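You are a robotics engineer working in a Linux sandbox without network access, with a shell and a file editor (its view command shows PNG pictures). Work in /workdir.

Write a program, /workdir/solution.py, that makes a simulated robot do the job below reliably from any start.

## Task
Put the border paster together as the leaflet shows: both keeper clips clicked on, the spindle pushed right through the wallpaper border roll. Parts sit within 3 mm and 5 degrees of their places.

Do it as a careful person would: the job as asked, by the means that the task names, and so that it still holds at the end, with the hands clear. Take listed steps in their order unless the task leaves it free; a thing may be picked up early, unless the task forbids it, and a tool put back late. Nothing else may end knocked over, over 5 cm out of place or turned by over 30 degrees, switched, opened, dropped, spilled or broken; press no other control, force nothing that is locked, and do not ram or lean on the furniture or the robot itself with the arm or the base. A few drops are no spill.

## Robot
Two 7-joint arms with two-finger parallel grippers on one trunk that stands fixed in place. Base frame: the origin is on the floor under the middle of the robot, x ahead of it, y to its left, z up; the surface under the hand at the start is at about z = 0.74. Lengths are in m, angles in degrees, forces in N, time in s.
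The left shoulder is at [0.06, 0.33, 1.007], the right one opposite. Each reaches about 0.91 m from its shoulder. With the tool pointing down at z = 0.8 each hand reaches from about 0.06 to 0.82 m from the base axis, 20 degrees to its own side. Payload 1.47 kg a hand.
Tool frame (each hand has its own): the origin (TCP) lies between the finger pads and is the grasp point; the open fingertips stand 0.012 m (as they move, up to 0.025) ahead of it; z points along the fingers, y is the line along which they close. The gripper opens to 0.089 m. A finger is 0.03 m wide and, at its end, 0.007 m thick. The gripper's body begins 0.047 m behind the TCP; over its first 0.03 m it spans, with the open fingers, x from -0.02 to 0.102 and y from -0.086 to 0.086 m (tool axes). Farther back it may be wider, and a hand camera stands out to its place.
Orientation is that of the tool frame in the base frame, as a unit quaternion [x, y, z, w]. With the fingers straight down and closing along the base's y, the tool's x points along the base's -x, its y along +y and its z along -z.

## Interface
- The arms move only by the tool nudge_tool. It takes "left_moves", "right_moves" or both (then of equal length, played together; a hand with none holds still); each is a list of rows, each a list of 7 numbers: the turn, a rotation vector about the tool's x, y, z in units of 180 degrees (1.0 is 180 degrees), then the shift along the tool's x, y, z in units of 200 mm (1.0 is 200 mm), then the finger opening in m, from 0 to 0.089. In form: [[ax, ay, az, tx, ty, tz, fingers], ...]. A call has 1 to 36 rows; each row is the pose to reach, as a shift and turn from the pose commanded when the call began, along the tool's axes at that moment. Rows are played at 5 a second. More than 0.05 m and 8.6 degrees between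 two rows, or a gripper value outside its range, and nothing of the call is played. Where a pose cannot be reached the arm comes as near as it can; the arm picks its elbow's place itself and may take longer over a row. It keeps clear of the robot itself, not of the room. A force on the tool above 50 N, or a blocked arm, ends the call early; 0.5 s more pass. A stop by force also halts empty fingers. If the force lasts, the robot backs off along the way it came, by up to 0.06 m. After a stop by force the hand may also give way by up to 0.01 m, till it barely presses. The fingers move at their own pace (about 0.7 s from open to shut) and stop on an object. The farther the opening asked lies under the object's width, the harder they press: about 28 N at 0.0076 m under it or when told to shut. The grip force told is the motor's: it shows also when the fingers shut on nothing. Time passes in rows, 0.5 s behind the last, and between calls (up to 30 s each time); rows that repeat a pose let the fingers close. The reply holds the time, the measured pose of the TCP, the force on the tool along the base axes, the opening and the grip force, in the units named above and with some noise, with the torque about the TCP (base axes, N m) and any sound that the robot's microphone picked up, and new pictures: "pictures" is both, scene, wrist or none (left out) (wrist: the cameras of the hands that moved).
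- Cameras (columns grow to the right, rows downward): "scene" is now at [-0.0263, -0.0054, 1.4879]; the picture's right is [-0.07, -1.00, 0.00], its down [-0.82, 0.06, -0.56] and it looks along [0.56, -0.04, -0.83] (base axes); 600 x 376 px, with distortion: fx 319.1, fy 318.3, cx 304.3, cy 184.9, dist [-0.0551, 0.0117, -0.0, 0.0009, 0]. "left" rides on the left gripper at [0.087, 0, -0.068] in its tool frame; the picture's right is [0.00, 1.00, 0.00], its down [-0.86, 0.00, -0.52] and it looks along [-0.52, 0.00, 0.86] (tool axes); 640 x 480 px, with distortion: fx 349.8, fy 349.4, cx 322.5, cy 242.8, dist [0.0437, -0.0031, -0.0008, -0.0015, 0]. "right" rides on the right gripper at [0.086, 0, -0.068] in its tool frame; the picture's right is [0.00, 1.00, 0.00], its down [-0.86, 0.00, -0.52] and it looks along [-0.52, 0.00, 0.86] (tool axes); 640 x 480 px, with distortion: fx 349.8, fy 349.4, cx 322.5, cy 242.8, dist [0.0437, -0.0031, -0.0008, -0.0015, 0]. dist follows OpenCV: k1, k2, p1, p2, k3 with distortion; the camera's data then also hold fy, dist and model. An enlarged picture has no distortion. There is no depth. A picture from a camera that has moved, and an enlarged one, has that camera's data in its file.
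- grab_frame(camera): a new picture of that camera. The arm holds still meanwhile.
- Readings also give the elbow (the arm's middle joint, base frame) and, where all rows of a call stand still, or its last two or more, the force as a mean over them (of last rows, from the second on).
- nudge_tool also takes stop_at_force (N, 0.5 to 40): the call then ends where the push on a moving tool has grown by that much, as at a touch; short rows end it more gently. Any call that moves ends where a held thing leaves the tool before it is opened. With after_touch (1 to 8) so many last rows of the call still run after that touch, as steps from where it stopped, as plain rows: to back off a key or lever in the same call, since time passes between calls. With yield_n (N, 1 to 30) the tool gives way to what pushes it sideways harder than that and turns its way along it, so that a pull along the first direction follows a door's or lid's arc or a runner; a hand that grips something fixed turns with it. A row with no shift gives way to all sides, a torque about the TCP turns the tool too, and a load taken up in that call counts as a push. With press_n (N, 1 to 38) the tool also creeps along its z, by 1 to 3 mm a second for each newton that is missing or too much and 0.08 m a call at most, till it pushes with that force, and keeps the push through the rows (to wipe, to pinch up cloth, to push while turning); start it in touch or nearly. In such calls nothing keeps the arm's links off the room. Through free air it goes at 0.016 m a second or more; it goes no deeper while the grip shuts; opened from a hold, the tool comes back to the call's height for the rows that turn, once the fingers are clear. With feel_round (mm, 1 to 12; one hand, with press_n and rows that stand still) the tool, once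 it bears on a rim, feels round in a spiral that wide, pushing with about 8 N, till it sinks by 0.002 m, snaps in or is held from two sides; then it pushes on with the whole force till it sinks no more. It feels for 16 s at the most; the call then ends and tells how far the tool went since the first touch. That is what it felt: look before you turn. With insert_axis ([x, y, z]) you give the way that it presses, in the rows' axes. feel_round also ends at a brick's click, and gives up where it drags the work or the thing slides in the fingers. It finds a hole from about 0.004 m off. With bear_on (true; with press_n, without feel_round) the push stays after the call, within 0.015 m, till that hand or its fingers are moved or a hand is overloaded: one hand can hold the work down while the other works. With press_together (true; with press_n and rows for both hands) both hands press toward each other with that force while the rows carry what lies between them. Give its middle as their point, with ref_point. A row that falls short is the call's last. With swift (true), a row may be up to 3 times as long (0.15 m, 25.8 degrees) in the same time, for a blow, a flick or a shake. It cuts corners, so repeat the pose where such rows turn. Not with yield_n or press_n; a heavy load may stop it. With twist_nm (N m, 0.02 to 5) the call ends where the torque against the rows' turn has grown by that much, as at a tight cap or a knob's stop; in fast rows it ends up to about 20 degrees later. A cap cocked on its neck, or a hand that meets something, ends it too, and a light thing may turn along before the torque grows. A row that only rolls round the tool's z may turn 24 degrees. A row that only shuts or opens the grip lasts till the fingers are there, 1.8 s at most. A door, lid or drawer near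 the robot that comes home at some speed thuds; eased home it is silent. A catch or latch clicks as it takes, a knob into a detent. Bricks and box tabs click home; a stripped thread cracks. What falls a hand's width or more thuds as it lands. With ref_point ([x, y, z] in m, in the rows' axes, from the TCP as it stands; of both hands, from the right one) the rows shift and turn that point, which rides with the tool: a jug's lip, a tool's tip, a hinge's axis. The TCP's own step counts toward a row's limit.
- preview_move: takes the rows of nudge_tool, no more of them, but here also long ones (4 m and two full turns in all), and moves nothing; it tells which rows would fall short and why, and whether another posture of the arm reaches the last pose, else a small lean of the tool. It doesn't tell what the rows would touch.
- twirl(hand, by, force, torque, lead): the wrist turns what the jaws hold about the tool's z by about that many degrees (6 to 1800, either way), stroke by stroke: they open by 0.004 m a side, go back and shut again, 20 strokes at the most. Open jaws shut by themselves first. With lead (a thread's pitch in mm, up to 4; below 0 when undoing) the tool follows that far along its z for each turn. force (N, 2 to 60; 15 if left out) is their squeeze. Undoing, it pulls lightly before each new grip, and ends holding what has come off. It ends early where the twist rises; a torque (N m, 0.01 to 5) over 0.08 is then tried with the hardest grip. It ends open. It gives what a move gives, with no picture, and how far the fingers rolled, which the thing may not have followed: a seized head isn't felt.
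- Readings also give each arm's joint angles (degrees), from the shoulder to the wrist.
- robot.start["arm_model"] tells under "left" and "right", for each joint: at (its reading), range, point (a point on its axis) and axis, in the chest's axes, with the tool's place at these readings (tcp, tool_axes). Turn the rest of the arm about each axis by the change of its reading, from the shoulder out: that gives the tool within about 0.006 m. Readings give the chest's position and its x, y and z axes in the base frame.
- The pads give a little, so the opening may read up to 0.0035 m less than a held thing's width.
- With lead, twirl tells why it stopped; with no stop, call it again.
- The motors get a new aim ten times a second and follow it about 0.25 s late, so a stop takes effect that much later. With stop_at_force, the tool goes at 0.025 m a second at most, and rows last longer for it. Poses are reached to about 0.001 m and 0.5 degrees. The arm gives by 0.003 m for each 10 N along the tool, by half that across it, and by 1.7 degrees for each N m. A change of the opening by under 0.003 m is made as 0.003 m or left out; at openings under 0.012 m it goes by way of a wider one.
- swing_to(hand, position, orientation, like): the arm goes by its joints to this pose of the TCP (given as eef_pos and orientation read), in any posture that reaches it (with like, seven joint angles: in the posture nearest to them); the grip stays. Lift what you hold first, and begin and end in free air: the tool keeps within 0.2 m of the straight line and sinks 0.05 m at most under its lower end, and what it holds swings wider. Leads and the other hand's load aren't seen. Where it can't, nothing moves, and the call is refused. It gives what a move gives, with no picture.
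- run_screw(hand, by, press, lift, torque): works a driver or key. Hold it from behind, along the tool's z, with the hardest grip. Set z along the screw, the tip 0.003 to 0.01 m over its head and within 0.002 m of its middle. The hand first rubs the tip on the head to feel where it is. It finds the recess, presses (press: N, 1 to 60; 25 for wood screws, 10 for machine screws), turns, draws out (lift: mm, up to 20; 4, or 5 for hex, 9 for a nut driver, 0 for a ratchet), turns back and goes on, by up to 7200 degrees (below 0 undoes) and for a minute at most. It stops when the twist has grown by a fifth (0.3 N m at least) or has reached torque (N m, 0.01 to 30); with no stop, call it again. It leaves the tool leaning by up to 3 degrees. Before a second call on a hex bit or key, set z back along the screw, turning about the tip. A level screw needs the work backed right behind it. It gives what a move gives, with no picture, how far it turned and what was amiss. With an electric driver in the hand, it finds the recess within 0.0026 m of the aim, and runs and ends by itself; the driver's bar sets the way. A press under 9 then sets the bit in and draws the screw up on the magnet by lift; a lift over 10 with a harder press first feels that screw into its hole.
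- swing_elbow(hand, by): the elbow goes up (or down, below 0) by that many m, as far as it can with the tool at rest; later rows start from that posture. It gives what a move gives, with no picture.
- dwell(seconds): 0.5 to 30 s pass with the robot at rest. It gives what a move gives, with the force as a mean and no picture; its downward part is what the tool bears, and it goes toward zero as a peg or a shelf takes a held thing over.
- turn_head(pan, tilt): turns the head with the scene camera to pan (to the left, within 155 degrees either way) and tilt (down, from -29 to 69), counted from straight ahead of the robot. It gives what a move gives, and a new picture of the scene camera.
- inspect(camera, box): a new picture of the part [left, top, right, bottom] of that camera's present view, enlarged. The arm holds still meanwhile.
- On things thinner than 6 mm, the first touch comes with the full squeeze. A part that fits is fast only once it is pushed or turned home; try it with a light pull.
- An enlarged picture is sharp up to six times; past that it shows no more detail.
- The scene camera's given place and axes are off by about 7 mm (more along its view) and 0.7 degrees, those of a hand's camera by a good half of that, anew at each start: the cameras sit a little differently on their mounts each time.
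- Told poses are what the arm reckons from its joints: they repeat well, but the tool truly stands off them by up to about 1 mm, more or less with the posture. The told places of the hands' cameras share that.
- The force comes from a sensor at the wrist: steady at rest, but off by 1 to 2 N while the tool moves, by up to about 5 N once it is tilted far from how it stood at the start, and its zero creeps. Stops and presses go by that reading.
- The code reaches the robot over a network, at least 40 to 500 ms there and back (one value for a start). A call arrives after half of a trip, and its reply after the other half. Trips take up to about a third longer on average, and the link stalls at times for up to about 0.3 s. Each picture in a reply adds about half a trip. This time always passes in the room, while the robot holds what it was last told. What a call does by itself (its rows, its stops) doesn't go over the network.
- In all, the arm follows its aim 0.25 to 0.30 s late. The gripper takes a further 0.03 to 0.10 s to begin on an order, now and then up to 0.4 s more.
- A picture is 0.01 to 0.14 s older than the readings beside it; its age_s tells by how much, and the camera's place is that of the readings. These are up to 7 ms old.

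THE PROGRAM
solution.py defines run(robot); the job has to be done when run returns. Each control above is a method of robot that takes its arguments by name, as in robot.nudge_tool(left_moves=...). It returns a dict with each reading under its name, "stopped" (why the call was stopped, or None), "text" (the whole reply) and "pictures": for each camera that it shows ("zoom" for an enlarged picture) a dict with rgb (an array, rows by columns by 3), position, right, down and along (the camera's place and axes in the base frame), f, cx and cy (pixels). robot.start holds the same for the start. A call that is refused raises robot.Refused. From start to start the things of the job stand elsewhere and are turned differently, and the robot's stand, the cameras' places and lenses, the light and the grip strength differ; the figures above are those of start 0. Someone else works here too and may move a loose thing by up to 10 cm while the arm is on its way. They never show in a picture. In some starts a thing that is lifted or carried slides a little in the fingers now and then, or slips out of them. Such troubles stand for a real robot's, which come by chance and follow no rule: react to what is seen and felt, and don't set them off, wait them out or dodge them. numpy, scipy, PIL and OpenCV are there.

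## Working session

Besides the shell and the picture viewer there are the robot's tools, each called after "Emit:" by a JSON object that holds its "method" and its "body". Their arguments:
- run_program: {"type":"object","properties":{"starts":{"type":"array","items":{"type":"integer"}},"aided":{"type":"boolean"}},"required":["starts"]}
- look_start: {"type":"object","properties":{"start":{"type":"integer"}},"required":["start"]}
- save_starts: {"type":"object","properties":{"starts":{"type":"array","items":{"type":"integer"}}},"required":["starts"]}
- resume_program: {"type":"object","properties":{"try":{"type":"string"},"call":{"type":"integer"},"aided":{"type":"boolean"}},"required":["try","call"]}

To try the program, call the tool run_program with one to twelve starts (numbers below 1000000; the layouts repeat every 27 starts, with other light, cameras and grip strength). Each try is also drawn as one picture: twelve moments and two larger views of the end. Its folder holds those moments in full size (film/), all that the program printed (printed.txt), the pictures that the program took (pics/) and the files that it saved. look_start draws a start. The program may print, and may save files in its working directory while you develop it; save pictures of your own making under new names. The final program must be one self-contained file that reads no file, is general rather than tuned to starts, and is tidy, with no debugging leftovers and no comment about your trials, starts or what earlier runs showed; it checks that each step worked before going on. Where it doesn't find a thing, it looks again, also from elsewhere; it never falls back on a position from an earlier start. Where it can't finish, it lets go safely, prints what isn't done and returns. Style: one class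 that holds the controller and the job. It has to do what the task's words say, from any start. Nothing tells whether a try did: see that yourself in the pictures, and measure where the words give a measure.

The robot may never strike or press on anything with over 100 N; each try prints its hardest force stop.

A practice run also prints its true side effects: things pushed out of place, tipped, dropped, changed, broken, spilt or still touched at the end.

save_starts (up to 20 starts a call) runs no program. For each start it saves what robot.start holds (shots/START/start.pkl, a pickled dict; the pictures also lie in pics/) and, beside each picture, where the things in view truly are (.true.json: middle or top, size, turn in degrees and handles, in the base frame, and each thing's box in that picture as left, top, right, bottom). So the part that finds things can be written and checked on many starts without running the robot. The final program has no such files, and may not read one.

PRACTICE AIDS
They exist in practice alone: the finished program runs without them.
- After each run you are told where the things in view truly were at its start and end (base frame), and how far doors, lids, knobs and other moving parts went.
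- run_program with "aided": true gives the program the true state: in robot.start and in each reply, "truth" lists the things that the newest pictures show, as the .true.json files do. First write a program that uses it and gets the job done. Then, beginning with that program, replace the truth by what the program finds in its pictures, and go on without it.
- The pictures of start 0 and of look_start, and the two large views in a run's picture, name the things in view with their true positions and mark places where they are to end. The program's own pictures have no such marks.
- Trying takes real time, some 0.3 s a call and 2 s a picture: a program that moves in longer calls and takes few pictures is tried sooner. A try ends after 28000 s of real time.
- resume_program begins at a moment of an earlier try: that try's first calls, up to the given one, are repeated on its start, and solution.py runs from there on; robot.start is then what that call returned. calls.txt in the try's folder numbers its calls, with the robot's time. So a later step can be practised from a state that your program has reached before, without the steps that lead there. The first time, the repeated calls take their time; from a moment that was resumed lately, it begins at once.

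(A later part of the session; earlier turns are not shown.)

```bash
cd /workdir; cat dev/p6_job.py
```

```text
# ---------------------------------------------------------------- the job

class PasterJob:
    """Drives the robot through the leaflet's steps. A setback is raised as a RuntimeError."""

    def __init__(self, robot):
        self.robot = robot
        self.state = robot.start
        self.kinds = make_kinds()
        self.roster = {kind.name + suffix: kind for kind in self.kinds.values()
                       for suffix in ([""] if kind.count == 1 else [" 1", " 2"])}
        chest = np.array(self.state["chest position"])
        self.arms = {hand: make_arm(self.state["arm_model"][hand], chest) for hand in HANDS}
        self.aims = {hand: self.tool(hand) for hand in HANDS}
        self.openings = dict.fromkeys(HANDS, WIDE_OPEN)
        self.mounts = dict.fromkeys(HANDS, CAMERA_MOUNT)
        self.tints = {camera: table_tint(picture) for camera, picture in self.state["pictures"].items()}
        self.table = 0.74
        self.things = {}
        self.held = None
        self.unloaded = np.zeros(3)
        self.active = None
        self.worktop = None
        self.barred = []
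        self.refuted = []

    # ------------------------------------------------------------ readings

    def tool(self, hand):
        pose = shift(*self.state[hand + "_eef_pos"])
        pose[:3, :3] = Rotation.from_quat(self.state[hand + "_orientation"]).as_matrix()
        return pose

    def joints(self, hand):
        return np.array(self.state[hand + "_joint angles"])

    def opening(self, hand):
        return self.state[hand + "_opening"]

    def force(self, hand):
        return np.array(self.state[hand + "_contact_force"])

    @property
    def frame(self):
        return self.things["frame"]

    # ------------------------------------------------------------ moving

    def play(self, hand, poses, **options):
        """Plays tool poses as rows. Returns whether they ran to the end."""
        for first in range(0, len(poses), 36):
            batch, start = poses[first:first + 36], self.aims[hand]
            rows = [[*(untwist(inverse(start) @ pose) / ([np.pi] * 3 + [0.2] * 3)), self.openings[hand]] for pose in batch]
            self.state = self.robot.nudge_tool(**{hand + "_moves": np.array(rows).tolist()}, **options)
            self.aims[hand] = batch[-1]
            if self.state["stopped"]:
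                # The commanded pose stays on the rows' line, as far along as the tool got.
                line = [start] + [pose for a, b in zip([start] + batch, batch) for pose in between(a, b, 0.3 * MM)]
                self.aims[hand] = min(line, key=lambda pose: gap_between(pose, self.tool(hand)))
            # A hand that has given way is no longer aimed where it was sent.
            if np.linalg.norm(self.force(hand)) < 2.5 and gap_between(self.aims[hand], self.tool(hand)) > 3 * MM:
                self.aims[hand] = self.tool(hand)
            self.check_held()
            if self.state["stopped"]:
                return False
        return True

    def glide(self, hand, pose, step=0.03):
        """A straight move through free air."""
        for _ in range(2):
            has_run = self.play(hand, between(self.aims[hand], pose, step))
            if gap_between(self.tool(hand), pose) < 4 * MM:
                return
            self.aims[hand] = self.tool(hand)
            if not has_run:
                break
        raise RuntimeError("the arm did not get to its pose")

    def feel_to(self, hand, *poses, step=4 * MM, force=6):
        """Moves through the poses until something pushes back. Returns how far the tool is short of the last."""
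        starts = (self.aims[hand],) + poses
        self.play(hand, [pose for a, b in zip(starts, poses) for pose in between(a, b, step)], stop_at_force=force)
        return np.linalg.norm((self.tool(hand) - poses[-1])[:3, 3])

    def feel_round(self, hand, force):
        """Lets the held part feel for its opening in a small spiral, and presses it down."""
        self.play(hand, [self.aims[hand]] * 12, press_n=force, feel_round=3, insert_axis=(-self.aims[hand][2, :3]).tolist())
        self.aims[hand] = self.tool(hand)

    def ease(self, hand):
        """Takes the push or pull off a hand that bears down on something or has hold of it."""
        for _ in range(5):
            if abs(self.force(hand)[2] - self.unloaded[2]) > 2.5:
                self.play(hand, [raised(self.aims[hand], 0.3 * MM * (self.force(hand) - self.unloaded)[2])] * 2)

    def press_till_snap(self, hand):
        """Bears down harder and harder. Returns whether a snap was heard."""
        for _ in range(12):
            if "snap" not in self.state["text"] and self.force(hand)[2] - self.unloaded[2] < 29:
                self.play(hand, [raised(self.aims[hand], -1 * MM), raised(self.aims[hand], -2 * MM)])
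        return "snap" in self.state["text"]

    def set_opening(self, hand, opening):
        self.openings[hand] = float(np.clip(opening, 0, WIDE_OPEN))
        self.play(hand, [self.aims[hand]] * 2)

    def close_on(self, hand, pinch):
        """Closes the fingers. Returns whether they stop at the width of the thing."""
        self.set_opening(hand, pinch.least - 0.012)
        return pinch.least - 4 * MM < self.opening(hand) < pinch.width + 2 * MM

    def check_held(self):
        if self.held and self.opening(self.held.hand) < self.held.pinch.least - 5 * MM:
            thing, pose = self.things[self.held.name], self.tool(self.held.hand) @ self.held.grip
            thing.pose = at(pose, [*pose[:2, 3], self.table])
            self.lose(thing)
            self.held = None
            raise RuntimeError(f"the {thing.name} slipped out of the fingers")

    def cloud(self, but=()):
        """Points on all that stands about."""
        but = list(but) + ([self.held.name] if self.held else [])
        points = [apply(thing.pose, thing.kind.shape.skin) for name, thing in self.things.items() if name not in but]
        return np.vstack(points + [np.zeros((0, 3))])

    def room(self, tool, boxes, cloud):
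        """The least gap between a hand's boxes and the table or the cloud."""
        return min(lowest(boxes, tool) - self.table, room_in(boxes, nearby(tool, cloud)))

    def path_room(self, hand, tools, cloud):
        """The least gap round the hand and its load along these tool poses."""
        boxes = hand_boxes(self.opening(hand), self.opening(hand))
        rooms = [self.room(tool, boxes, cloud) for tool in tools]
        if self.held and self.held.hand == hand:
            bounds = self.things[self.held.name].kind.shape.bounds
            rooms += [min(room_in(bounds, apply(inverse(tool @ self.held.grip), cloud)),
                          lowest(bounds, tool @ self.held.grip) - self.table) for tool in tools]
        return min(rooms)

    def swing_is_clear(self, hand, start, end, cloud):
        shares = np.linspace(0, 1, 3 + int(np.abs(end - start).max() / 5))
        tools = [arm_chain(self.arms[hand], start + (end - start) * share)[0] for share in shares]
        heights = [tool[2, 3] for tool in tools]
        return min(heights) > min(heights[0], heights[-1]) - 0.04 and self.path_room(hand, tools, cloud) > 12 * MM

    def swing(self, hand, pose, joints):
        """Moves by the joints, a long way in two halves. Returns whether the hand arrived."""
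        if np.abs(joints - self.joints(hand)).max() > 170:
            middle = (joints + self.joints(hand)) / 2
            if not self.swing(hand, arm_chain(self.arms[hand], middle)[0], middle):
                return False
        try:
            self.state = self.robot.swing_to(hand=hand, position=pose[:3, 3].tolist(), like=joints.tolist(),
                                             orientation=Rotation.from_matrix(pose[:3, :3]).as_quat().tolist())
        except self.robot.Refused:
            return False
        arrived = gap_between(self.tool(hand), pose) < 3 * MM
        self.aims[hand] = pose if arrived else self.tool(hand)
        self.check_held()
        return arrived

    def routes(self, hand, goal, joints):
        """Yields ways to the goal, the lowest first, as (pose, joint angles): up, across by swings, and down."""
        arm, start = self.arms[hand], self.aims[hand]
        for detour in (False, True):
            for height in self.table + np.array([0, 0.1, 0.14, 0.17, 0.2, 0.24, 0.29, 0.35]):
                ends = [raised(pose, max(0, height - pose[2, 3])) for pose in (start, goal)]
                near = [self.joints(hand) if ends[0] is start or height <= start[2, 3] else
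                        posture(arm, ends[0], self.joints(hand)), posture(arm, ends[1], joints)]
                if near[0] is None or near[1] is None:
                    continue
                stops = list(zip(ends, near))
                if detour:
                    middle = np.r_[(near[0][0] + near[0][2] + near[1][0] + near[1][2]) / 2, 0, 0, 115, 0, 65,
                                   (near[0][6] + near[1][6]) / 2]
                    pose = arm_chain(arm, middle)[0]
                    pose = raised(pose, max(height, min(start[2, 3], goal[2, 3])) - pose[2, 3])
                    stops.insert(1, (pose, posture(arm, pose, middle)))
                if stops[1][1] is not None:
                    yield stops

    def travel(self, hand, goal, joints=None):
        """Brings a hand to a pose in free air, clear of all that is known."""
        if self.active not in (None, hand):
            self.park(self.active)
        self.active = hand
        cloud = self.cloud()
        if gap_between(self.aims[hand], goal) < 0.04 and self.path_room(hand, between(self.aims[hand], goal, 0.01), cloud) > 0:
            return self.glide(hand, goal)
        for stops in list(self.routes(hand, goal, joints)):
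            is_at_start = np.linalg.norm((self.aims[hand] - stops[0][0])[:2, 3]) < 5 * MM
            if is_at_start and all(self.swing_is_clear(hand, a[1], b[1], cloud) for a, b in zip(stops, stops[1:])):
                if stops[0][0][2, 3] > self.aims[hand][2, 3] + 1 * MM:
                    self.glide(hand, stops[0][0], 0.02)
                if all(self.swing(hand, *stop) for stop in stops[1:]):
                    if stops[-1][0][2, 3] > goal[2, 3] + 1 * MM:
                        self.glide(hand, goal, 0.02)
                    return None
        self.barred.append((hand, goal))
        raise RuntimeError("found no way for the arm")

    def park(self, hand):
        side = np.sign(self.arms[hand].points[0, 1])
        self.active = hand
        self.travel(hand, shift(0.36, side * 0.6, self.table + 0.3) @ turn("z", 180 + side * 42) @ DOWN)
        self.active = None

    # ------------------------------------------------------------ seeing

    def look(self, hand):
        """A picture from a hand's camera, with the fingers as screens."""
        picture = self.robot.grab_frame(camera=hand)["pictures"][hand]
        for thing in self.things.values():
            thing.view.layers.clear()
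        # The camera's axes are told to more digits than the tool's.
        tool = at(told_pose(picture) @ inverse(CAMERA_MOUNT), self.state[hand + "_eef_pos"])
        doubt = ROUGH if self.mounts[hand] is CAMERA_MOUNT else SHARP
        view = make_view(picture, tool @ self.mounts[hand], doubt, self.tints[hand])
        view.tool = tool
        view.screens = [(finger_model(self.opening(hand)), tool), (link_model(self.opening(hand)), tool)]
        if self.held and self.held.hand == hand:
            self.things[self.held.name].pose = tool @ self.held.grip
        return view

    def look_at(self, target, bearing, slope, distance, hands=None):
        """A picture of the target from about that side, or None if no arm can get there."""
        if hands is None:
            hands = sorted(HANDS, key=lambda hand: abs(self.arms[hand].points[0, 1] - target[1]) - 0.3 * (hand == self.active))
        cloud = self.cloud()
        for aside, steeper, hand in itertools.product((0, 25, -25, 50, -50), (0, 12, -12), hands):
            pose = camera_pose(np.array(target), bearing + aside, slope + steeper, distance)
            if posture(self.arms[hand], pose) is not None and self.path_room(hand, [pose], cloud) > 0.03:
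                try:
                    self.travel(hand, pose)
                except RuntimeError:
                    continue
                if self.openings[hand] < WIDE_OPEN:
                    self.set_opening(hand, WIDE_OPEN)
                return self.look(hand)
        return None

    def others(self, name):
        """The things whose whereabouts are known, but for this one and what is fitted to it."""
        return [thing for key, thing in self.things.items() if key != name and not thing.lost
                and (thing.place is None or not (self.frame.lost or name == "frame"))]

    def loose(self):
        return [thing for name, thing in self.things.items()
                if thing.place is None and not (self.held and self.held.name == name)]

    def fitted(self):
        return [thing for thing in self.things.values() if thing.place is not None]

    def unfound(self):
        return [name for name in self.roster if name not in self.things or self.things[name].lost]

    def move_frame_to(self, pose):
        self.frame.pose = pose
        for thing in self.fitted():
            thing.pose = pose @ thing.place

    def set_place(self, thing, place):
        """Notes that a part is fitted at a place in the frame, or with None that it is not."""
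        thing.place, thing.lost, thing.was_fitted = place, False, True
        self.frame.kind.shape.riders = [(part.kind.shape, part.place) for part in self.fitted()]
        self.move_frame_to(self.frame.pose)

    def lose(self, thing):
        """Notes that a thing is to be searched for afresh, and that it may lie any way from now on."""
        thing.lost, thing.mishaps = True, thing.mishaps + (thing is not self.frame)

    def remeasure(self, view, thing):
        """Fits a loose thing anew. Returns whether the picture shows it where it was."""
        others = self.others(thing.name)
        fit = settle([view], thing.kind, thing.pose, self.table, others, (4 if thing.view.doubt == SHARP else 10) * MM)
        mark_unexplained([view], others)
        if merit([view], thing.kind, fit) < 0:
            return False
        is_flat = not thing.kind.round and abs(apply(fit.pose, thing.kind.shape.corners)[:, 2].min() - self.table) < 3 * MM
        if view.doubt == thing.view.doubt == SHARP and not (is_flat and np.abs(fit.pose[2, :3]).max() > 0.998):
            both = settle([view, thing.view], thing.kind, fit.pose, self.table, others, 3 * MM)
            fit = both if both.share > 0.85 * fit.share else fit
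        thing.pose, thing.view, thing.lost = fit.pose, view, False
        if thing.name == "frame":
            self.move_frame_to(fit.pose)
        return True

    def note(self, name, pose, view):
        new = SimpleNamespace(name=name, kind=self.roster[name], place=None, was_fitted=False, mishaps=0)
< truncated lines 292-715 >
...lf.force(hand), SPINDLE_RUN, np.zeros(3)
        steer, reached = np.zeros(2), SPINDLE_RUN
        for aside in ((0, 0), (0, 0), (1.3, 0), (-1.3, 0), (2.6, 0), (-2.6, 0), (0, 1), (0, -1), (0, 0), (0.7, 0), (-0.7, 0)):
            pitch, yaw = steer + np.array(aside) * (1 if reached == SPINDLE_RUN else 0.4)
            place = shift(*plan.place[:3, 3]) @ knob @ turn("y", pitch) @ turn("z", yaw) @ inverse(knob) @ at(plan.place, 0)
            for goal in [goal for goal in (0.15, 0.1, 0.05, 0.03, 0.01, -0.001) if goal < out - 0.001]:
                way = [self.held_at(shift(*give) @ place, 0, far) for far in (out, goal)]
                short, out = self.feel_to(hand, *way, step=3 * MM, force=7), goal
                give += (self.force(hand) - self.unloaded) @ self.frame.pose[:3, :3] * [0, 0.12 * MM, 0.25 * MM]
                if short > 4 * MM:
                    break
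            self.measure_frame(self.measure_held())
            out = (inverse(self.frame.pose @ plan.place) @ thing.pose)[0, 3]
            # A spindle that twice stops just short of home has its knob against the wall.
            if out < 1.5 * MM or max(out, reached) < 4.5 * MM:
                return
            if out < reached - 0.02 or out < 4.5 * MM:
                steer, reached = np.array([pitch, yaw]), out
            out, give = min(out + 0.01, SPINDLE_RUN), give * [0, 0, 0.5]
            self.feel_to(hand, self.held_at(shift(*give) @ place, 0, out), force=10)
        self.feel_to(hand, self.held_at(place, 0, SPINDLE_RUN), force=10)
        raise RuntimeError("the spindle does not go through")

    def is_seen_at(self, thing, place, views):
        """Whether pictures show a part at this place in the frame. In doubt it is looked at from other sides too."""
        for bearing in (120, -120, None):
            if views:
                self.measure_frame(views[-1])
                pose, others = self.frame.pose @ place, self.others(thing.name)
                fit = fit_edges(views, thing.kind.shape, pose, [3 * DEG] * 3 + [2 * MM] * 3, 3 * MM, screens_of(others))
                if (fit.share > 0.7 and colour_share(views, thing.kind, pose, others) > 0.3
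                        and self.is_at(thing.kind, fit.pose, place, 3 * MM, 5)):
                    return True
            view = bearing and self.look_at((self.frame.pose @ place)[:3, 3], bearing, 60, 0.24)
            views = views + [view] if view else views
        return False

    def check_fitted(self, thing):
        if not self.is_seen_at(thing, thing.place, [self.look(self.active)]):
            self.set_place(thing, None)
            self.lose(thing)
            raise RuntimeError(f"the {thing.name} did not stay at its place")

    def fit_part(self, thing, place):
        plan = self.take(thing.name, lambda thing: self.plan_fitting(thing, place))
        self.lift()
        (self.push_through if thing.name == "spindle" else self.lower_in)(plan)
        self.set_place(thing, plan.place)
        self.let_go(plan.put.gap)

    # ------------------------------------------------------------ making room

    def can_be_righted(self, thing):
        """Whether a tumbled part could be set upright on the spot."""
        lie = shift(*thing.pose[:2, 3]) @ laid(thing.kind, FACES[0], self.table + TUMBLE_DROP)
        return self.plan(thing, [(0, lie @ turn("z", yaw)) for yaw in range(0, 360, 45)], self.way_up)

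    def clear_way(self, thing, place):
        """Moves the part, or one that hems it in, so that it can be fitted. Returns whether that was possible."""
        floor = self.table + TUMBLE_DROP * is_tumbled(thing)
        options = [(thing, resting(thing.kind, floor)[0], lambda: self.plan_fitting(thing, place))]
        if not next(self.picks(thing), None):
            options += [(other, resting(other.kind, self.table)[0], lambda: next(self.picks(thing), None))
                        for other in self.loose() if other.kind.pinches and other.name not in ("frame", thing.name)
                        and np.linalg.norm((other.pose - thing.pose)[:2, 3]) < 0.2
                        and next(self.picks(thing, but=[other.name]), None)]
        # What cannot be set upright at once goes by way of another face, or first comes out into the open as it lies.
        if is_tumbled(thing):
            lies = [laid(thing.kind, face, floor) for face in (FACES[2:3] if thing.name == "wiper" else FACES[1:])]
            options += [(thing, lie, lambda: self.can_be_righted(thing)) for lie in lies[:2]]
            options += [(thing, lie, lambda: True) for lie in lies[::-1]]
        for moved, lie, helps in options:
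            pose = self.helpful_pose(moved, lie, helps)
            if pose is not None:
                self.set_aside(moved, pose)
                return True
        return False

    def plan_handover(self, thing):
        """A plan for one hand to hold a part up by an end, with the grip of the other hand on its other end; or None."""
        def offset(grip):
            """How far along the part a square grip lies."""
            return inverse(grip)[0, 3] * (abs(grip[0, 0]) > 0.99)

        for giver, taker in (HANDS, HANDS[::-1]):
            meeting = meeting_pose(thing.pose, -np.sign(self.arms[taker].points[0, 1]), self.table + 0.22)
            picks = [pick for pick in self.picks(thing) if pick.hand == giver and abs(offset(pick.grip)) > 0.025]
            plan = self.plan(thing, [(0, meeting)], lambda tool: [tool], picks)
            for _, pinch, grip in grips(thing.kind, meeting) if plan else ():
                if pinch.axis == 1 and offset(grip) * offset(plan.grip) < 0 and abs(offset(grip) - offset(plan.grip)) > 0.07:
                    tool = meeting @ inverse(grip)
                    if self.stance(taker, [tool, tool @ shift(z=-0.09)], pinch, PICK_GAPS, np.zeros((0, 3))):
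                        plan.next = SimpleNamespace(hand=taker, name=thing.name, pinch=pinch, grip=grip)
                        return plan
        return None

    def hand_over(self, thing):
        """Sets a wiper that lies on its side upright, which takes both hands. Returns whether that was done."""
        if thing.name != "wiper" or not is_tumbled(thing) or not self.plan_handover(thing):
            return False
        first = self.take(thing.name, self.plan_handover)
        second, cloud = first.next, self.cloud()
        stances = (self.best_stance(second.hand, alike(thing.kind, pose), self.way_up, second.grip, second.pinch, PUT_GAPS, cloud)
                   for pose in self.free_poses(thing, resting(thing.kind, self.table)[0]))
        second.pick = next(filter(None, stances), None)
        if second.pick is None:
            raise RuntimeError(f"found no spot for the {thing.name}")
        self.lift()
        self.travel(first.hand, first.put.tool, first.put.joints)
        self.measure_held()
        tool, self.active = thing.pose @ inverse(second.grip), None
        self.travel(second.hand, tool @ shift(z=-0.09))
        self.set_opening(second.hand, second.pinch.width + PICK_GAPS[0])
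        has_hold = self.feel_to(second.hand, tool) < 4 * MM and self.close_on(second.hand, second.pinch)
        self.held, self.active = (second, first.hand) if has_hold else (first, second.hand)
        self.set_opening(self.active, 0.045)
        self.glide(self.active, self.aims[self.active] @ shift(z=-0.09), 0.02)
        if not has_hold:
            raise RuntimeError(f"the other hand missed the {thing.name}")
        self.set_down(second.pick.pose, second.pick.joints)
        return True

    def plan_drag(self, pinch, path):
        """A hand and grip to drag the frame along a path given in its own axes, or None."""
        poses = [self.frame.pose @ step for step in path]
        cloud = self.cloud([name for name, thing in self.things.items() if thing.place is not None or name == "frame"])
        choices = [grip for _, choice, grip in grips(self.frame.kind, poses[0]) if choice is pinch]
        for grip, hand in itertools.product(choices[:6], HANDS):
            tools = [pose @ inverse(grip) for pose in poses]
            pick = self.stance(hand, self.way_up(tools[0]), pinch, PICK_GAPS[1:], self.cloud(["frame"]))
            joints = pick and pick.joints
            for tool in tools + self.way_up(tools[-1]):
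                if leeway(self.arms[hand], joints) < 10 or self.room(tool, hand_boxes(0.03, pinch.width), cloud) < 5 * MM:
                    break
                joints = solve_joints(self.arms[hand], tool, joints)
            else:
                pick.pose = poses[0]
                return SimpleNamespace(hand=hand, name="frame", pinch=pinch, grip=grip, pick=pick)
        return None

    def choose_drag(self, steps):
        """The shortest drag after which the places of these steps can all be got at."""
        start = self.frame.pose
        cloud = self.cloud([name for name, thing in self.things.items() if thing.place is not None or name == "frame"])
        cloud = cloud[np.linalg.norm(cloud[:, :2] - start[:2, 3], axis=1) < 0.4][::2]
        body = np.array([[(-92, -1, -10), (92, 106, 115)]]) * MM
        pinches = [pinch for pinch in self.frame.kind.pinches if self.plan_drag(pinch, [np.eye(4)])]
        for pinch, path in itertools.islice(drags(pinches), 1000):
            if self.on_worktop(apply(start @ path[-1], self.frame.kind.shape.corners)) and all(
                    room_in(body, apply(inverse(start @ step), cloud)) > 0.01 for step in path[::-1]):
                self.move_frame_to(start @ path[-1])
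                is_helpful = all(self.has_access(kind, place) for kind, place in steps[::-1])
                self.move_frame_to(start)
                if is_helpful and self.plan_drag(pinch, path):
                    return pinch, path
        raise RuntimeError("found no better spot for the frame")

    def drag_frame(self, steps):
        pinch, path = self.choose_drag(steps)
        plan = self.take("frame", lambda frame: self.plan_drag(pinch, path))
        tools = [self.frame.pose @ step @ inverse(plan.grip) for step in path]
        self.play(plan.hand, [pose for a, b in zip(tools, tools[1:]) for pose in between(a, b, 3 * MM)])
        self.move_frame_to(self.tool(plan.hand) @ plan.grip)
        self.let_go(plan.pick.gap)
        self.observe(self.look(plan.hand), "frame")

    # ------------------------------------------------------------ the steps

    def advance(self, steps):
        """Does one thing toward the first of the steps. Returns whether that step is done."""
        kind, place = steps[0]
        if not self.search("frame"):
            raise RuntimeError("the frame is nowhere to be seen")
        for thing in self.fitted():
            if np.allclose(thing.place[:3, 3], place[:3, 3]):
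                self.check_fitted(thing)
                return True
        # A part that was lost over its place may have dropped right into it.
        for thing in self.loose():
            if thing.kind is kind and thing.lost and np.linalg.norm((thing.pose - self.frame.pose @ place)[:2, 3]) < 0.02:
                if self.is_seen_at(thing, place, []):
                    self.note(thing.name, self.frame.pose @ place, thing.view)
                    if kind.name != "clip" or thing.was_fitted:
                        self.set_place(thing, place)
                        return True
        names = [name for name, sort in self.roster.items()
                 if sort is kind and (name not in self.things or self.things[name].place is None)]
        if not any([self.search(name) for name in names]):
            raise RuntimeError(f"the {kind.name} is nowhere to be seen")
        # The frame is moved only when that is needed, and before the loose roll lies in it.
        ahead = steps[:2] if kind.name == "roll" else steps[:1]
        if not all(self.has_access(*step) for step in ahead):
            self.drag_frame(ahead)
            return False
        parts = [thing for thing in self.loose() if thing.kind is kind and not thing.lost]
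        parts = [thing for thing in parts if self.is_in_frame(thing)] or parts
        plans = [plan for plan in (self.plan_fitting(thing, place) for thing in parts if not is_tumbled(thing)) if plan]
        if plans:
            self.fit_part(self.things[min(plans, key=lambda plan: plan.cost).name], place)
        elif not any(self.hand_over(thing) or self.clear_way(thing, place) for thing in parts):
            for thing in parts:
                thing.lost = True
            raise RuntimeError(f"found no way to take the {kind.name}")
        return False

    def put_back(self):
        """Returns what the hand holds to where it was taken from. What sticks fast is let go where it is."""
        held = self.held
        if held and held.name != "frame" and self.feel_to(held.hand, raised(self.aims[held.hand], 0.03), force=8) < 5 * MM:
            self.set_down(held.pick.pose, held.pick.joints)
        elif held:
            self.ease(held.hand)
            self.let_go(PUT_GAPS[-1])

    def attempt(self, action, *arguments):
        """Runs an action. Returns its result, or None after a setback."""
        try:
            return action(*arguments) or False
        except (RuntimeError, self.robot.Refused) as setback:
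            print(f"Setback: {setback}.")
            return None

    def prepare(self):
        if "frame" not in self.things:
            self.find_frame()
        for hand in HANDS[::-1]:
            if self.mounts[hand] is CAMERA_MOUNT and self.search("frame"):
                self.calibrate(hand)
        self.survey()
        return True

    def work(self, steps):
        """Does the steps in their order. Returns those that are left."""
        tries = 0
        while steps and tries < 14:
            tries += 1
            outcome = None if self.attempt(self.put_back) is None else self.attempt(self.advance, steps)
            if outcome:
                steps, tries = steps[1:], 0
            elif outcome is None:
                # Whatever went wrong may have shifted the frame, so it is looked at anew.
                self.frame.lost = True
        return steps

    def run(self):
        steps = [(self.kinds[name], place) for name, place in make_steps()]
        if any(self.attempt(self.prepare) for _ in range(3)):
            # The wiper and the rod only lie in their slots, so they are checked once more at the end.
            steps = self.work(steps) or self.work([step for step in steps if step[0].name in ("wiper", "rod")])
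        self.finish(steps)

    def finish(self, steps):
        """Frees the hands and tells how things stand."""
        if self.attempt(self.put_back) is None and self.held:
            self.attempt(self.let_go, PUT_GAPS[0])
        if self.active:
            self.attempt(self.park, self.active)
        print("Not done: " + ", ".join(kind.name for kind, _ in steps) if steps else "The paster is put together.")


def run(robot):
    PasterJob(robot).run()
```

```bash
cd /workdir; sed -n 290,520p dev/p6_job.py
```

```text
    def note(self, name, pose, view):
        new = SimpleNamespace(name=name, kind=self.roster[name], place=None, was_fitted=False, mishaps=0)
        thing = self.things.setdefault(name, new)
        thing.pose, thing.view, thing.lost = pose, view, False
        if name == "frame":
            self.move_frame_to(pose)

    def discover(self, views, names, earlier=()):
        """Searches pictures for things. The best finds come first, as they may explain what others seemed to be."""
        fallen = [thing.name for thing in self.loose() if thing.mishaps and not thing.kind.round]
        while True:
            names = [name for name in names if name in self.unfound() and name not in ("leaflet", *fallen)]
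            known, finds, taken = self.others(None), [], []
            mark_unexplained([*views, *earlier], known)
            for name, view in itertools.product({self.roster[name].name: name for name in names[::-1]}.values(), views):
                kind = self.roster[name]
                fit = find(view, [*views, *earlier], kind, self.table, known)
                if fit:
                    doubts = sum(sort is kind and np.linalg.norm((pose - fit.pose)[:3, 3]) < 0.03 for sort, pose in self.refuted)
                    finds.append((fit.merit - 0.15 * doubts, name, fit))
            for _, name, fit in sorted(finds, key=lambda found: -found[0]):
                radius = self.roster[name].shape.radius
                if all(name != other and np.linalg.norm((fit.pose - pose)[:3, 3]) > max(radius, size) for other, pose, size in taken):
                    self.note(name, fit.pose, fit.view)
                taken.append((name, fit.pose, radius))
            if not finds:
                return

    def note_leaflet(self, views, margin):
        mark_unexplained(views, [self.frame])
        pose = find_leaflet(views, self.frame.pose)
        if pose is not None:
            self.note("leaflet", pose @ shift(y=-margin), views[0])

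    def take_stock(self, views):
        """Finds all things in a set of pictures, the large ones first."""
        self.note_leaflet(views, 0)
        self.discover(views, ["rest"])
        self.discover(views, self.roster)

    def observe(self, view, wanted=None, earlier=()):
        """Brings the loose things in a picture up to date, and looks in it for those that are missing."""
        for thing in [thing for thing in self.loose() if not (thing.lost and thing.mishaps)]:
            shown = share_shown(view, thing.kind.shape, thing.pose, self.others(thing.name))
            if (shown > 0.5 or thing.name == wanted) and thing.name != "leaflet" and not self.remeasure(view, thing):
                if not thing.lost and (shown > 0.8 or thing.name == wanted):
                    thing.lost = True
                    self.refuted.append((thing.kind, thing.pose))
        self.discover([view], self.roster, earlier)

    def search(self, name):
        """Looks for a thing where it was last seen, then all over the table. Returns whether it is found."""
        middle = self.frame.pose[:2, 3] if "frame" in self.things else np.array([0.5, 0.0])
        spots = [middle + aside for aside in itertools.product((-0.14, 0.1), (-0.48, -0.24, 0, 0.2, 0.4))]
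        looks = [(spot, *side) for side in ((180, 75), (80, 60), (-80, 60)) for spot in spots]
        if name in self.things:
            start = self.things[name].pose[:2, 3]
            near = sorted(spots, key=lambda spot: np.linalg.norm(spot - start))[:4]
            looks = ([(start, 180, 80), (start, 90, 60), (start, -90, 60), (start, 180, 55)]
                     + [(spot, 135, 70) for spot in near] + looks)
        views = []
        for spot, bearing, slope in looks:
            view = name in self.unfound() and self.look_at([*spot, self.table], bearing, slope, 0.32)
            if view:
                self.observe(view, name, views[-4:])
                views = views[-7:] + [view]
                if len(views) > 2 and name != "frame" and name in self.unfound():
                    mark_unexplained(views, self.others(name))
                    fit = find_tumbled(views, self.roster[name], self.table, self.others(name))
                    if fit:
                        self.note(name, fit.pose, fit.view)
        return name not in self.unfound()

    def find_frame(self):
        """Finds the frame and the leaflet behind it with the head camera, the arms out of its way."""
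        for hand in HANDS:
            self.glide(hand, raised(self.aims[hand], max(0, self.table + 0.33 - self.aims[hand][2, 3])))
            self.park(hand)
        pan, tilt = self.state["head pan, tilt"]
        for more_pan, more_tilt in ((0, 0), (0, -12), (25, -5), (-25, -5)):
            if {"frame", "leaflet"} & set(self.unfound()):
                picture = self.robot.turn_head(pan=pan + more_pan, tilt=tilt + more_tilt)["pictures"]["scene"]
                view = make_view(picture, told_pose(picture), ROUGH, self.tints["scene"])
                self.discover([view], ["frame"])
                if "frame" in self.things:
                    self.note_leaflet([view], 0.02)
        if not self.search("frame"):
            raise RuntimeError("the frame is nowhere to be seen")

    def calibrate(self, hand):
        """Finds how a camera sits on its hand, from views of the frame and of the fingers."""
        sightings = []
        for bearing, slope in ((-100, 55), (100, 55), (180, 85), (50, 70), (-50, 70), (180, 55)):
            view = self.look_at(self.frame.pose[:3, 3] + [0, 0, 0.04], bearing, slope, 0.27, [hand]) if len(sightings) < 4 else None
            if view is not None:
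                self.observe_frame(view)
                fit = fit_edges([view], self.frame.kind.shape, self.frame.pose, [0.7 * DEG] * 3 + [8 * MM] * 3, 6 * MM)
                if fit.share > 0.5:
                    sightings.append((view, inverse(view.pose) @ fit.pose))
        if len(sightings) < 3:
            raise RuntimeError("the frame is not where it was seen")
        self.mounts[hand], pose = solve_mount(sightings, self.frame.pose)
        self.table = pose[2, 3]
        self.move_frame_to(pose)

    def observe_frame(self, view):
        self.frame.lost = not self.remeasure(view, self.frame)
        self.discover([view], ["frame"])

    def survey(self):
        """Looks over the table from above and notes where things may be set down."""
        spots = ((0.06, 0.32), (-0.16, 0.3), (-0.16, 0.04), (0.07, 0), (0.07, -0.26), (-0.16, -0.19), (-0.1, -0.42))
        views = [self.look_at(self.frame.pose[:3, 3] + [ahead, aside, 0], 180, 80, 0.38) for ahead, aside in spots]
        self.take_stock([view for view in views if view is not None])
        corners = [apply(thing.pose, thing.kind.shape.corners)[:, :2] for thing in self.things.values() if thing.name != "pot"]
        self.worktop = ConvexHull(np.vstack(corners)).equations

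    # ------------------------------------------------------------ planning

    def stance(self, hand, tools, pinch, gaps, cloud):
        """Cost, finger gap and joint angles for working at the first of these tool poses, or None."""
        if any(other == hand and gap_between(pose, at(tools[0], pose[:3, 3])) < 0.01
               and np.linalg.norm((pose - tools[0])[:2, 3]) < 0.02 for other, pose in self.barred):
            return None
        for rank, gap in enumerate(gaps):
            boxes, room = hand_boxes(min(pinch.width + gap, WIDE_OPEN), pinch.width), np.inf
            if lowest(boxes, tools[0]) < self.table:
                return None
            if rank == 0:
                joints = posture(self.arms[hand], tools[0])
                if joints is None or leeway(self.arms[hand], solve_joints(self.arms[hand], tools[-1], joints)) < 7:
                    return None
            for tool in tools:
                room = min(room, room_in(boxes, nearby(tool, cloud)))
                if room < 0:
                    break
            if room >= 0:
                cost = rank + max(0, 3 - room / MM) / 3 + max(0, 25 - leeway(self.arms[hand], joints)) / 15
                return SimpleNamespace(cost=cost, gap=gap, joints=joints, tool=tools[0])
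        return None

    def best_stance(self, hand, poses, way, grip, pinch, gaps, cloud):
        """The cheapest stance for a grip among a thing's (cost, pose) choices; way makes the poses the tool passes."""
        best = None
        for cost, pose in poses:
            if best is None or cost < best.cost:
                found = self.stance(hand, way(pose @ inverse(grip)), pinch, gaps, cloud)
                if found and (best is None or found.cost + cost < best.cost):
                    best, found.pose, found.cost = found, pose, found.cost + cost
        return best

    def way_up(self, tool):
        tools = [backed(tool, by) for by in (0, 0.02, 0.045, 0.07)]
        return tools + [raised(tool, 0.03)] * bool(abs(tool[2, 1]) > 0.1) + [raised(tools[-1], max(0, self.table + 0.085 - tool[2, 3]))]

    def way_out(self, tool):
        out = [shift(*(by * self.frame.pose[:3, 0])) @ tool for by in np.linspace(0, SPINDLE_RUN, 8)]
        return out + self.way_up(out[-1])[1:]

    def is_covered(self, thing, but=()):
        """Whether another loose part lies over the thing."""
        points = apply(thing.pose, thing.kind.shape.skin[::3])
        return any(hidden(thing.pose[:3, 3] + [0, 0, 10], points, other.kind.shape, other.pose, 1.5 * MM).any()
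                   for other in self.loose() if other.kind.pinches and other.name not in ("frame", thing.name, *but)
                   and other.pose[2, 3] > thing.pose[2, 3] + 5 * MM)

    def picks(self, thing, goals=(), but=(), may_be_rough=False):
        """Yields the ways to pick a thing up, those with the plainest grips first. They keep off the table at a goal."""
        if self.is_covered(thing, but):
            return
        cloud, starts = self.cloud([thing.name, *but]), leans(thing.kind, thing.pose)
        cloud = cloud[np.linalg.norm(cloud[:, :2] - thing.pose[:2, 3], axis=1) < 0.35]
        choices = grips(thing.kind, starts[0][1])
        if may_be_rough and thing.mishaps and not thing.kind.round:
            choices += rough_grips(thing.kind, thing.pose)
        for cost, pinch, grip in choices:
            boxes = hand_boxes(pinch.width + PUT_GAPS[-1], pinch.width)
            if not goals or any(lowest(boxes, goal @ inverse(grip)) > self.table for _, goal in goals):
                for hand in HANDS:
                    pick = self.best_stance(hand, starts, self.way_up, grip, pinch, PICK_GAPS, cloud)
                    if pick:
                        yield SimpleNamespace(cost=cost, hand=hand, name=thing.name, pinch=pinch, grip=grip, pick=pick)

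    def plan(self, thing, goals, way, picks=None):
        """The best hand and grip to take a thing to one of the goals, (cost, pose) each; or None."""
        cloud, best = self.cloud([thing.name]), None
        for pick in (self.picks(thing, goals) if picks is None else picks) if goals else ():
            plan = SimpleNamespace(**vars(pick))
            if best and plan.cost > best.cost:
                break
            plan.cost += plan.pick.cost + 0.4 * (plan.hand != self.active)
            if best is None or plan.cost < best.cost:
                plan.put = self.best_stance(plan.hand, goals, way, plan.grip, plan.pinch, PUT_GAPS, cloud)
                if plan.put and (best is None or plan.cost + plan.put.cost < best.cost):
                    best, plan.cost = plan, plan.cost + plan.put.cost
        return best

    def goals_in_frame(self, kind, place):
        """The poses in which a part is at its place, and the way that it comes there."""
        pose = self.frame.pose @ place
        goals = alike(kind, pose)
        if kind.name != "spindle":
            return goals, self.way_up
        cloud = self.cloud([name for name, thing in self.things.items()
                            if thing.place is not None or name in ("frame", "spindle", "roll")])
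        lane = np.array([[(0, -1, -15), (101 + SPINDLE_RUN / MM + 8, 17, 200)]]) * MM
        return goals if room_in(lane, apply(inverse(pose), cloud)) > 0 else [], self.way_out

    def plan_fitting(self, thing, place):
        plan = self.plan(thing, *self.goals_in_frame(thing.kind, place))
        if plan:
            plan.place = inverse(self.frame.pose) @ plan.put.pose
        return plan

    def has_access(self, kind, place):
        """Whether a hand could bring such a part to its place, with the frame where it stands."""
        goals, way = self.goals_in_frame(kind, place)
        cloud = self.cloud([thing.name for thing in self.loose() if thing.kind is kind])
        return bool(goals) and any(self.best_stance(hand, goals, way, grip, pinch, PUT_GAPS, cloud)
                                   for cost, pinch, grip in grips(kind, goals[0][1]) if cost < 5 for hand in HANDS)

    def is_in_frame(self, thing):
        return bool(np.all(np.abs(apply(inverse(self.frame.pose), thing.pose[:3, 3])[:2]) < self.frame.kind.shape.bounds[0, 1, :2]))

    def on_worktop(self, points):
        return (points[:, :2] @ self.worktop[:, :2].T + self.worktop[:, 2]).max() < 0

    def free_poses(self, thing, lie):
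        """Poses to set a thing down in, the handiest first: in the rest's notches, then on open spots of the table."""
        shape, poses = thing.kind.shape, []
        if REST_AXLE_Z * MM in thing.kind.axle_heights and "rest" in self.things:
```

```bash
cd /workdir; sed -n 520,720p dev/p6_job.py
```

```text
        if REST_AXLE_Z * MM in thing.kind.axle_heights and "rest" in self.things:
            cloud = cKDTree(self.cloud([thing.name, "rest"]))
            for y, yaw in itertools.product(REST_NOTCHES, (0, 180)):
                pose = self.things["rest"].pose @ shift(0, y * MM, REST_AXLE_Z * MM) @ turn("z", yaw)
                pose = pose @ shift(x=8 * MM * (thing.name == "spindle"))
                if cloud.query(apply(pose, shape.skin[::5]))[0].min() > 6 * MM:
                    poses.append(pose)
        cloud, spots = cKDTree(self.cloud([thing.name])[:, :2]), []
        for x, y, yaw in itertools.product(np.arange(-0.24, 0.2, 0.03), np.arange(-0.48, 0.49, 0.03), range(0, 360, 90)):
            pose = shift(x, y) @ shift(*self.frame.pose[:2, 3]) @ turn("z", heading(self.frame.pose[:, 0]) + yaw) @ lie
            if self.on_worktop(apply(pose, shape.bounds[0] + np.sign(shape.bounds[0]) * 0.015)):
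                room = cloud.query(apply(pose, shape.skin[::len(shape.skin) // 30])[:, :2])[0].min()
                reach = min(abs(np.linalg.norm((pose[:3, 3] - arm.points[0])[:2]) - 0.45) for arm in self.arms.values())
                if room > 0.025:
                    spots.append((max(0, 0.085 - room) * 5 + reach + np.linalg.norm((pose - thing.pose)[:2, 3]) / 2, pose))
        for _, pose in sorted(spots, key=lambda spot: spot[0]):
            if len(poses) < 24 and all(gap_between(pose, other) > 0.08 for other in poses):
                poses.append(pose)
        return poses

    def helpful_pose(self, thing, lie, helps):
        """A pose to set a thing down in, such that helps() holds afterwards; or None."""
        start, poses = thing.pose, self.free_poses(thing, lie)
        picks = list(itertools.islice(self.picks(thing, alike(thing.kind, poses[0]), may_be_rough=True), 400)) if poses else []
        for pose in poses:
            if self.plan(thing, alike(thing.kind, pose), self.way_up, picks):
                thing.pose = pose
                is_helpful = helps()
                thing.pose = start
                if is_helpful:
                    return pose
        return None

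    # ------------------------------------------------------------ handling

    def take(self, name, planner):
        """Grips a thing by the plan that the planner makes from a close look. Returns that plan."""
        plan = planner(self.things[name])
        for _ in range(4):
            if plan is None:
                raise RuntimeError(f"found no way to take the {name}")
            hand = plan.hand
            self.travel(hand, backed(plan.pick.tool, 0.07), plan.pick.joints)
            self.set_opening(hand, plan.pinch.width + plan.pick.gap)
            self.observe(self.look(hand), name)
            if self.things[name].lost:
                raise RuntimeError(f"the {name} is not where it was seen")
            plan = planner(self.things[name])
            if plan and plan.hand == hand and gap_between(backed(plan.pick.tool, 0.07), self.aims[hand]) < 0.03:
                break
        else:
            raise RuntimeError(f"cannot get a steady look at the {name}")
        self.openings[hand] = min(plan.pinch.width + plan.pick.gap, WIDE_OPEN)
        self.glide(hand, backed(plan.pick.tool, 0.055))
        if self.feel_to(hand, plan.pick.tool) < 4 * MM:
            if self.close_on(hand, plan.pinch):
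                grip = inverse(self.tool(hand)) @ plan.pick.pose
                plan.grip = at(plan.grip, [grip[0, 3], plan.grip[1, 3], grip[2, 3]])
                self.held = plan
                return plan
            self.set_opening(hand, plan.pinch.width + plan.pick.gap)
        self.glide(hand, backed(plan.pick.tool, 0.07))
        self.lose(self.things[name])
        raise RuntimeError(f"the fingers missed the {name}")

    def lift(self):
        """Lifts the held part clear. One that is gripped amiss or is caught is let go."""
        held, thing, planned = self.held, self.things[self.held.name], self.held.grip
        self.measure_held()
        offset, held.grip = np.linalg.norm((held.grip @ inverse(planned))[:3, 3]), planned
        if (held.is_astray or offset > 6 * MM) and held.pinch.axis is not None and thing.mishaps < 2:
            self.let_go(held.pick.gap)
            self.lose(thing)
            raise RuntimeError(f"the {held.name} was gripped amiss")
        if self.feel_to(held.hand, raised(self.aims[held.hand], 0.03), step=5 * MM, force=10) > 8 * MM:
            self.barred.append((held.hand, held.pick.tool))
            self.feel_to(held.hand, held.pick.tool)
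            self.let_go(held.pick.gap)
            raise RuntimeError(f"the {held.name} is caught")

    def let_go(self, gap):
        held, self.held = self.held, None
        self.things[held.name].pose = self.tool(held.hand) @ held.grip
        self.set_opening(held.hand, held.pinch.width + gap)
        self.glide(held.hand, backed(self.aims[held.hand], 0.02), 0.01)
        self.glide(held.hand, backed(self.aims[held.hand], 0.04))

    def measure_held(self):
        """Measures how the part lies in the fingers. Returns the picture."""
        held, thing = self.held, self.things[self.held.name]
        view = self.look(held.hand)
        fit = fit_held(view, thing.kind, held.grip, self.others(held.name))
        grip, held.is_astray = inverse(view.tool) @ fit.pose, fit.share < 0.5 and fit.count > 60
        # Little of the spindle shows, so the grip as it was taken holds unless it has plainly slid.
        knob = shift(*held.pinch.point)
        if held.name != "spindle" or gap_between(grip @ knob, held.grip @ knob) > 4.5 * MM:
            thing.pose, held.grip = view.tool @ grip, grip
        return view

    def measure_frame(self, view):
        """Measures the frame in the picture that shows the part too, so that the camera's errors cancel."""
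        fit = settle([view], self.frame.kind, self.frame.pose, self.table, self.others("frame"))
        if fit.share > 0.4 and fit.count > 150:
            self.move_frame_to(fit.pose)
        elif fit.count > 300:
            self.frame.lost = True
            raise RuntimeError("the frame is not where it was seen")

    def set_down(self, pose, joints):
        """Sets the held thing down softly at a pose on the table or the rest."""
        held = self.held
        self.travel(held.hand, raised(pose, 0.055) @ inverse(held.grip), joints)
        self.measure_held()
        short = self.feel_to(held.hand, *(raised(pose, up) @ inverse(held.grip) for up in (0.04, -0.002)), force=4)
        self.let_go(PUT_GAPS[0])
        if short > 8 * MM or held.is_astray or held.pinch.axis is None:
            self.lose(self.things[held.name])

    def set_aside(self, thing, pose):
        goals = alike(thing.kind, pose)
        plan = self.take(thing.name, lambda _: self.plan(thing, goals, self.way_up, self.picks(thing, goals, may_be_rough=True)))
        self.lift()
        self.set_down(plan.put.pose, plan.put.joints)
        self.observe(self.look(plan.hand), thing.name)

    def held_at(self, place, up=0.0, out=0.0):
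        """The tool pose that holds the part at its place in the frame, or off it."""
        return self.frame.pose @ shift(x=out, z=up) @ place @ inverse(self.held.grip)

    def is_at(self, kind, pose, place, distance, degrees):
        error = untwist(inverse(self.frame.pose @ place) @ pose)
        return np.linalg.norm(error[3:]) < distance and np.linalg.norm(error[int(kind.round):3]) < degrees * DEG

    def hover(self, plan, out=0.0):
        """Carries the part high over the frame and measures both there. Returns its height over its place."""
        thing = self.things[plan.name]
        high = max(thing.kind.lead + 0.012, 0.115 - apply(plan.place, thing.kind.shape.corners)[:, 2].min())
        self.travel(plan.hand, self.held_at(plan.place, high, out), plan.put.joints)
        self.measure_frame(self.measure_held())
        self.unloaded = self.force(plan.hand)
        room = self.room(self.held_at(plan.place), hand_boxes(plan.pinch.width + plan.put.gap, plan.pinch.width), self.cloud())
        if room < -2 * MM or (plan.is_astray and thing.mishaps < 2):
            raise RuntimeError(f"the {plan.name} has slid in the fingers")
        return high

    def lag(self, hand):
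        """The level shift that makes up for how far the arm stands beside its aim."""
        return shift(*np.clip((self.aims[hand] - self.tool(hand))[:2, 3], -2 * MM, 2 * MM))

    def lower_in(self, plan):
        """Lowers the held part into its place in the frame; a clip is pressed on till it snaps."""
        hand, thing = plan.hand, self.things[plan.name]
        lead, is_clip, high = thing.kind.lead, thing.kind.name == "clip", self.hover(plan)
        if high > lead + 0.03:
            self.feel_to(hand, self.held_at(plan.place, high - 0.01), self.held_at(plan.place, lead + 0.012), step=5 * MM)
            self.measure_frame(self.measure_held())
        for attempt, (x, y) in enumerate(((0, 0), (0, 0), (0.7, 0), (-0.7, 0), (0, 1.2), (0, -1.2), (1.4, 0), (-1.4, 0))):
            place = shift(x * MM, y * MM) @ plan.place
            if self.feel_to(hand, self.held_at(place, lead + 0.008), self.held_at(place, lead + 0.003), step=3 * MM) > 8 * MM:
                break
            way = [self.lag(hand) @ self.held_at(place, up) for up in (lead + 0.0025, 0.002 if is_clip else -0.0015)]
            self.feel_to(hand, *way, step=(1.5 if is_clip else 3) * MM, force=14 if is_clip else 6)
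            if (attempt or not is_clip) and (self.tool(hand) - self.held_at(place))[2, 3] > 5 * MM:
                self.feel_round(hand, 8)
            is_low = (self.tool(hand) - self.held_at(place))[2, 3] < 6 * MM
            if is_clip:
                has_snapped = is_low and self.press_till_snap(hand)
                self.ease(hand)
                if has_snapped:
                    return None
            self.measure_frame(self.measure_held())
            # How deep the bright rod lies in the fingers is hard to see.
            is_home = self.is_at(thing.kind, thing.pose, plan.place, (5.5 if thing.name == "rod" else 2.5) * MM, 4)
            if is_home and not is_clip:
                return None
            self.play(hand, between(self.aims[hand], raised(self.aims[hand], 0.005), 1 * MM))
            if is_home and self.force(hand)[2] - self.unloaded[2] < -5:
                return self.ease(hand)
            if is_home:
                # A clip looks alike on both faces, but only snaps one way up.
                self.feel_to(hand, self.held_at(plan.place, 0.001))
                plan.grip = plan.grip @ FACES[3]
                self.let_go(plan.put.gap)
                raise RuntimeError(f"the {plan.name} is upside down")
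            self.feel_to(hand, self.held_at(plan.place, lead + 0.012), force=10)
            self.measure_frame(self.measure_held())
        raise RuntimeError(f"the {plan.name} does not go into its place")

    def push_through(self, plan):
        """Pushes the held spindle through both walls and the roll, giving way to what presses it from aside."""
        hand, thing = plan.hand, self.things[plan.name]
        high = self.hover(plan, SPINDLE_RUN)
        self.feel_to(hand, self.held_at(plan.place, high - 0.01, SPINDLE_RUN), self.held_at(plan.place, 0, SPINDLE_RUN),
                     step=5 * MM)
        self.measure_frame(self.measure_held())
        knob, self.unloaded, out, give = shift(x=0.095), self.force(hand), SPINDLE_RUN, np.zeros(3)
        steer, reached = np.zeros(2), SPINDLE_RUN
        for aside in ((0, 0), (0, 0), (1.3, 0), (-1.3, 0), (2.6, 0), (-2.6, 0), (0, 1), (0, -1), (0, 0), (0.7, 0), (-0.7, 0)):
            pitch, yaw = steer + np.array(aside) * (1 if reached == SPINDLE_RUN else 0.4)
            place = shift(*plan.place[:3, 3]) @ knob @ turn("y", pitch) @ turn("z", yaw) @ inverse(knob) @ at(plan.place, 0)
            for goal in [goal for goal in (0.15, 0.1, 0.05, 0.03, 0.01, -0.001) if goal < out - 0.001]:
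```

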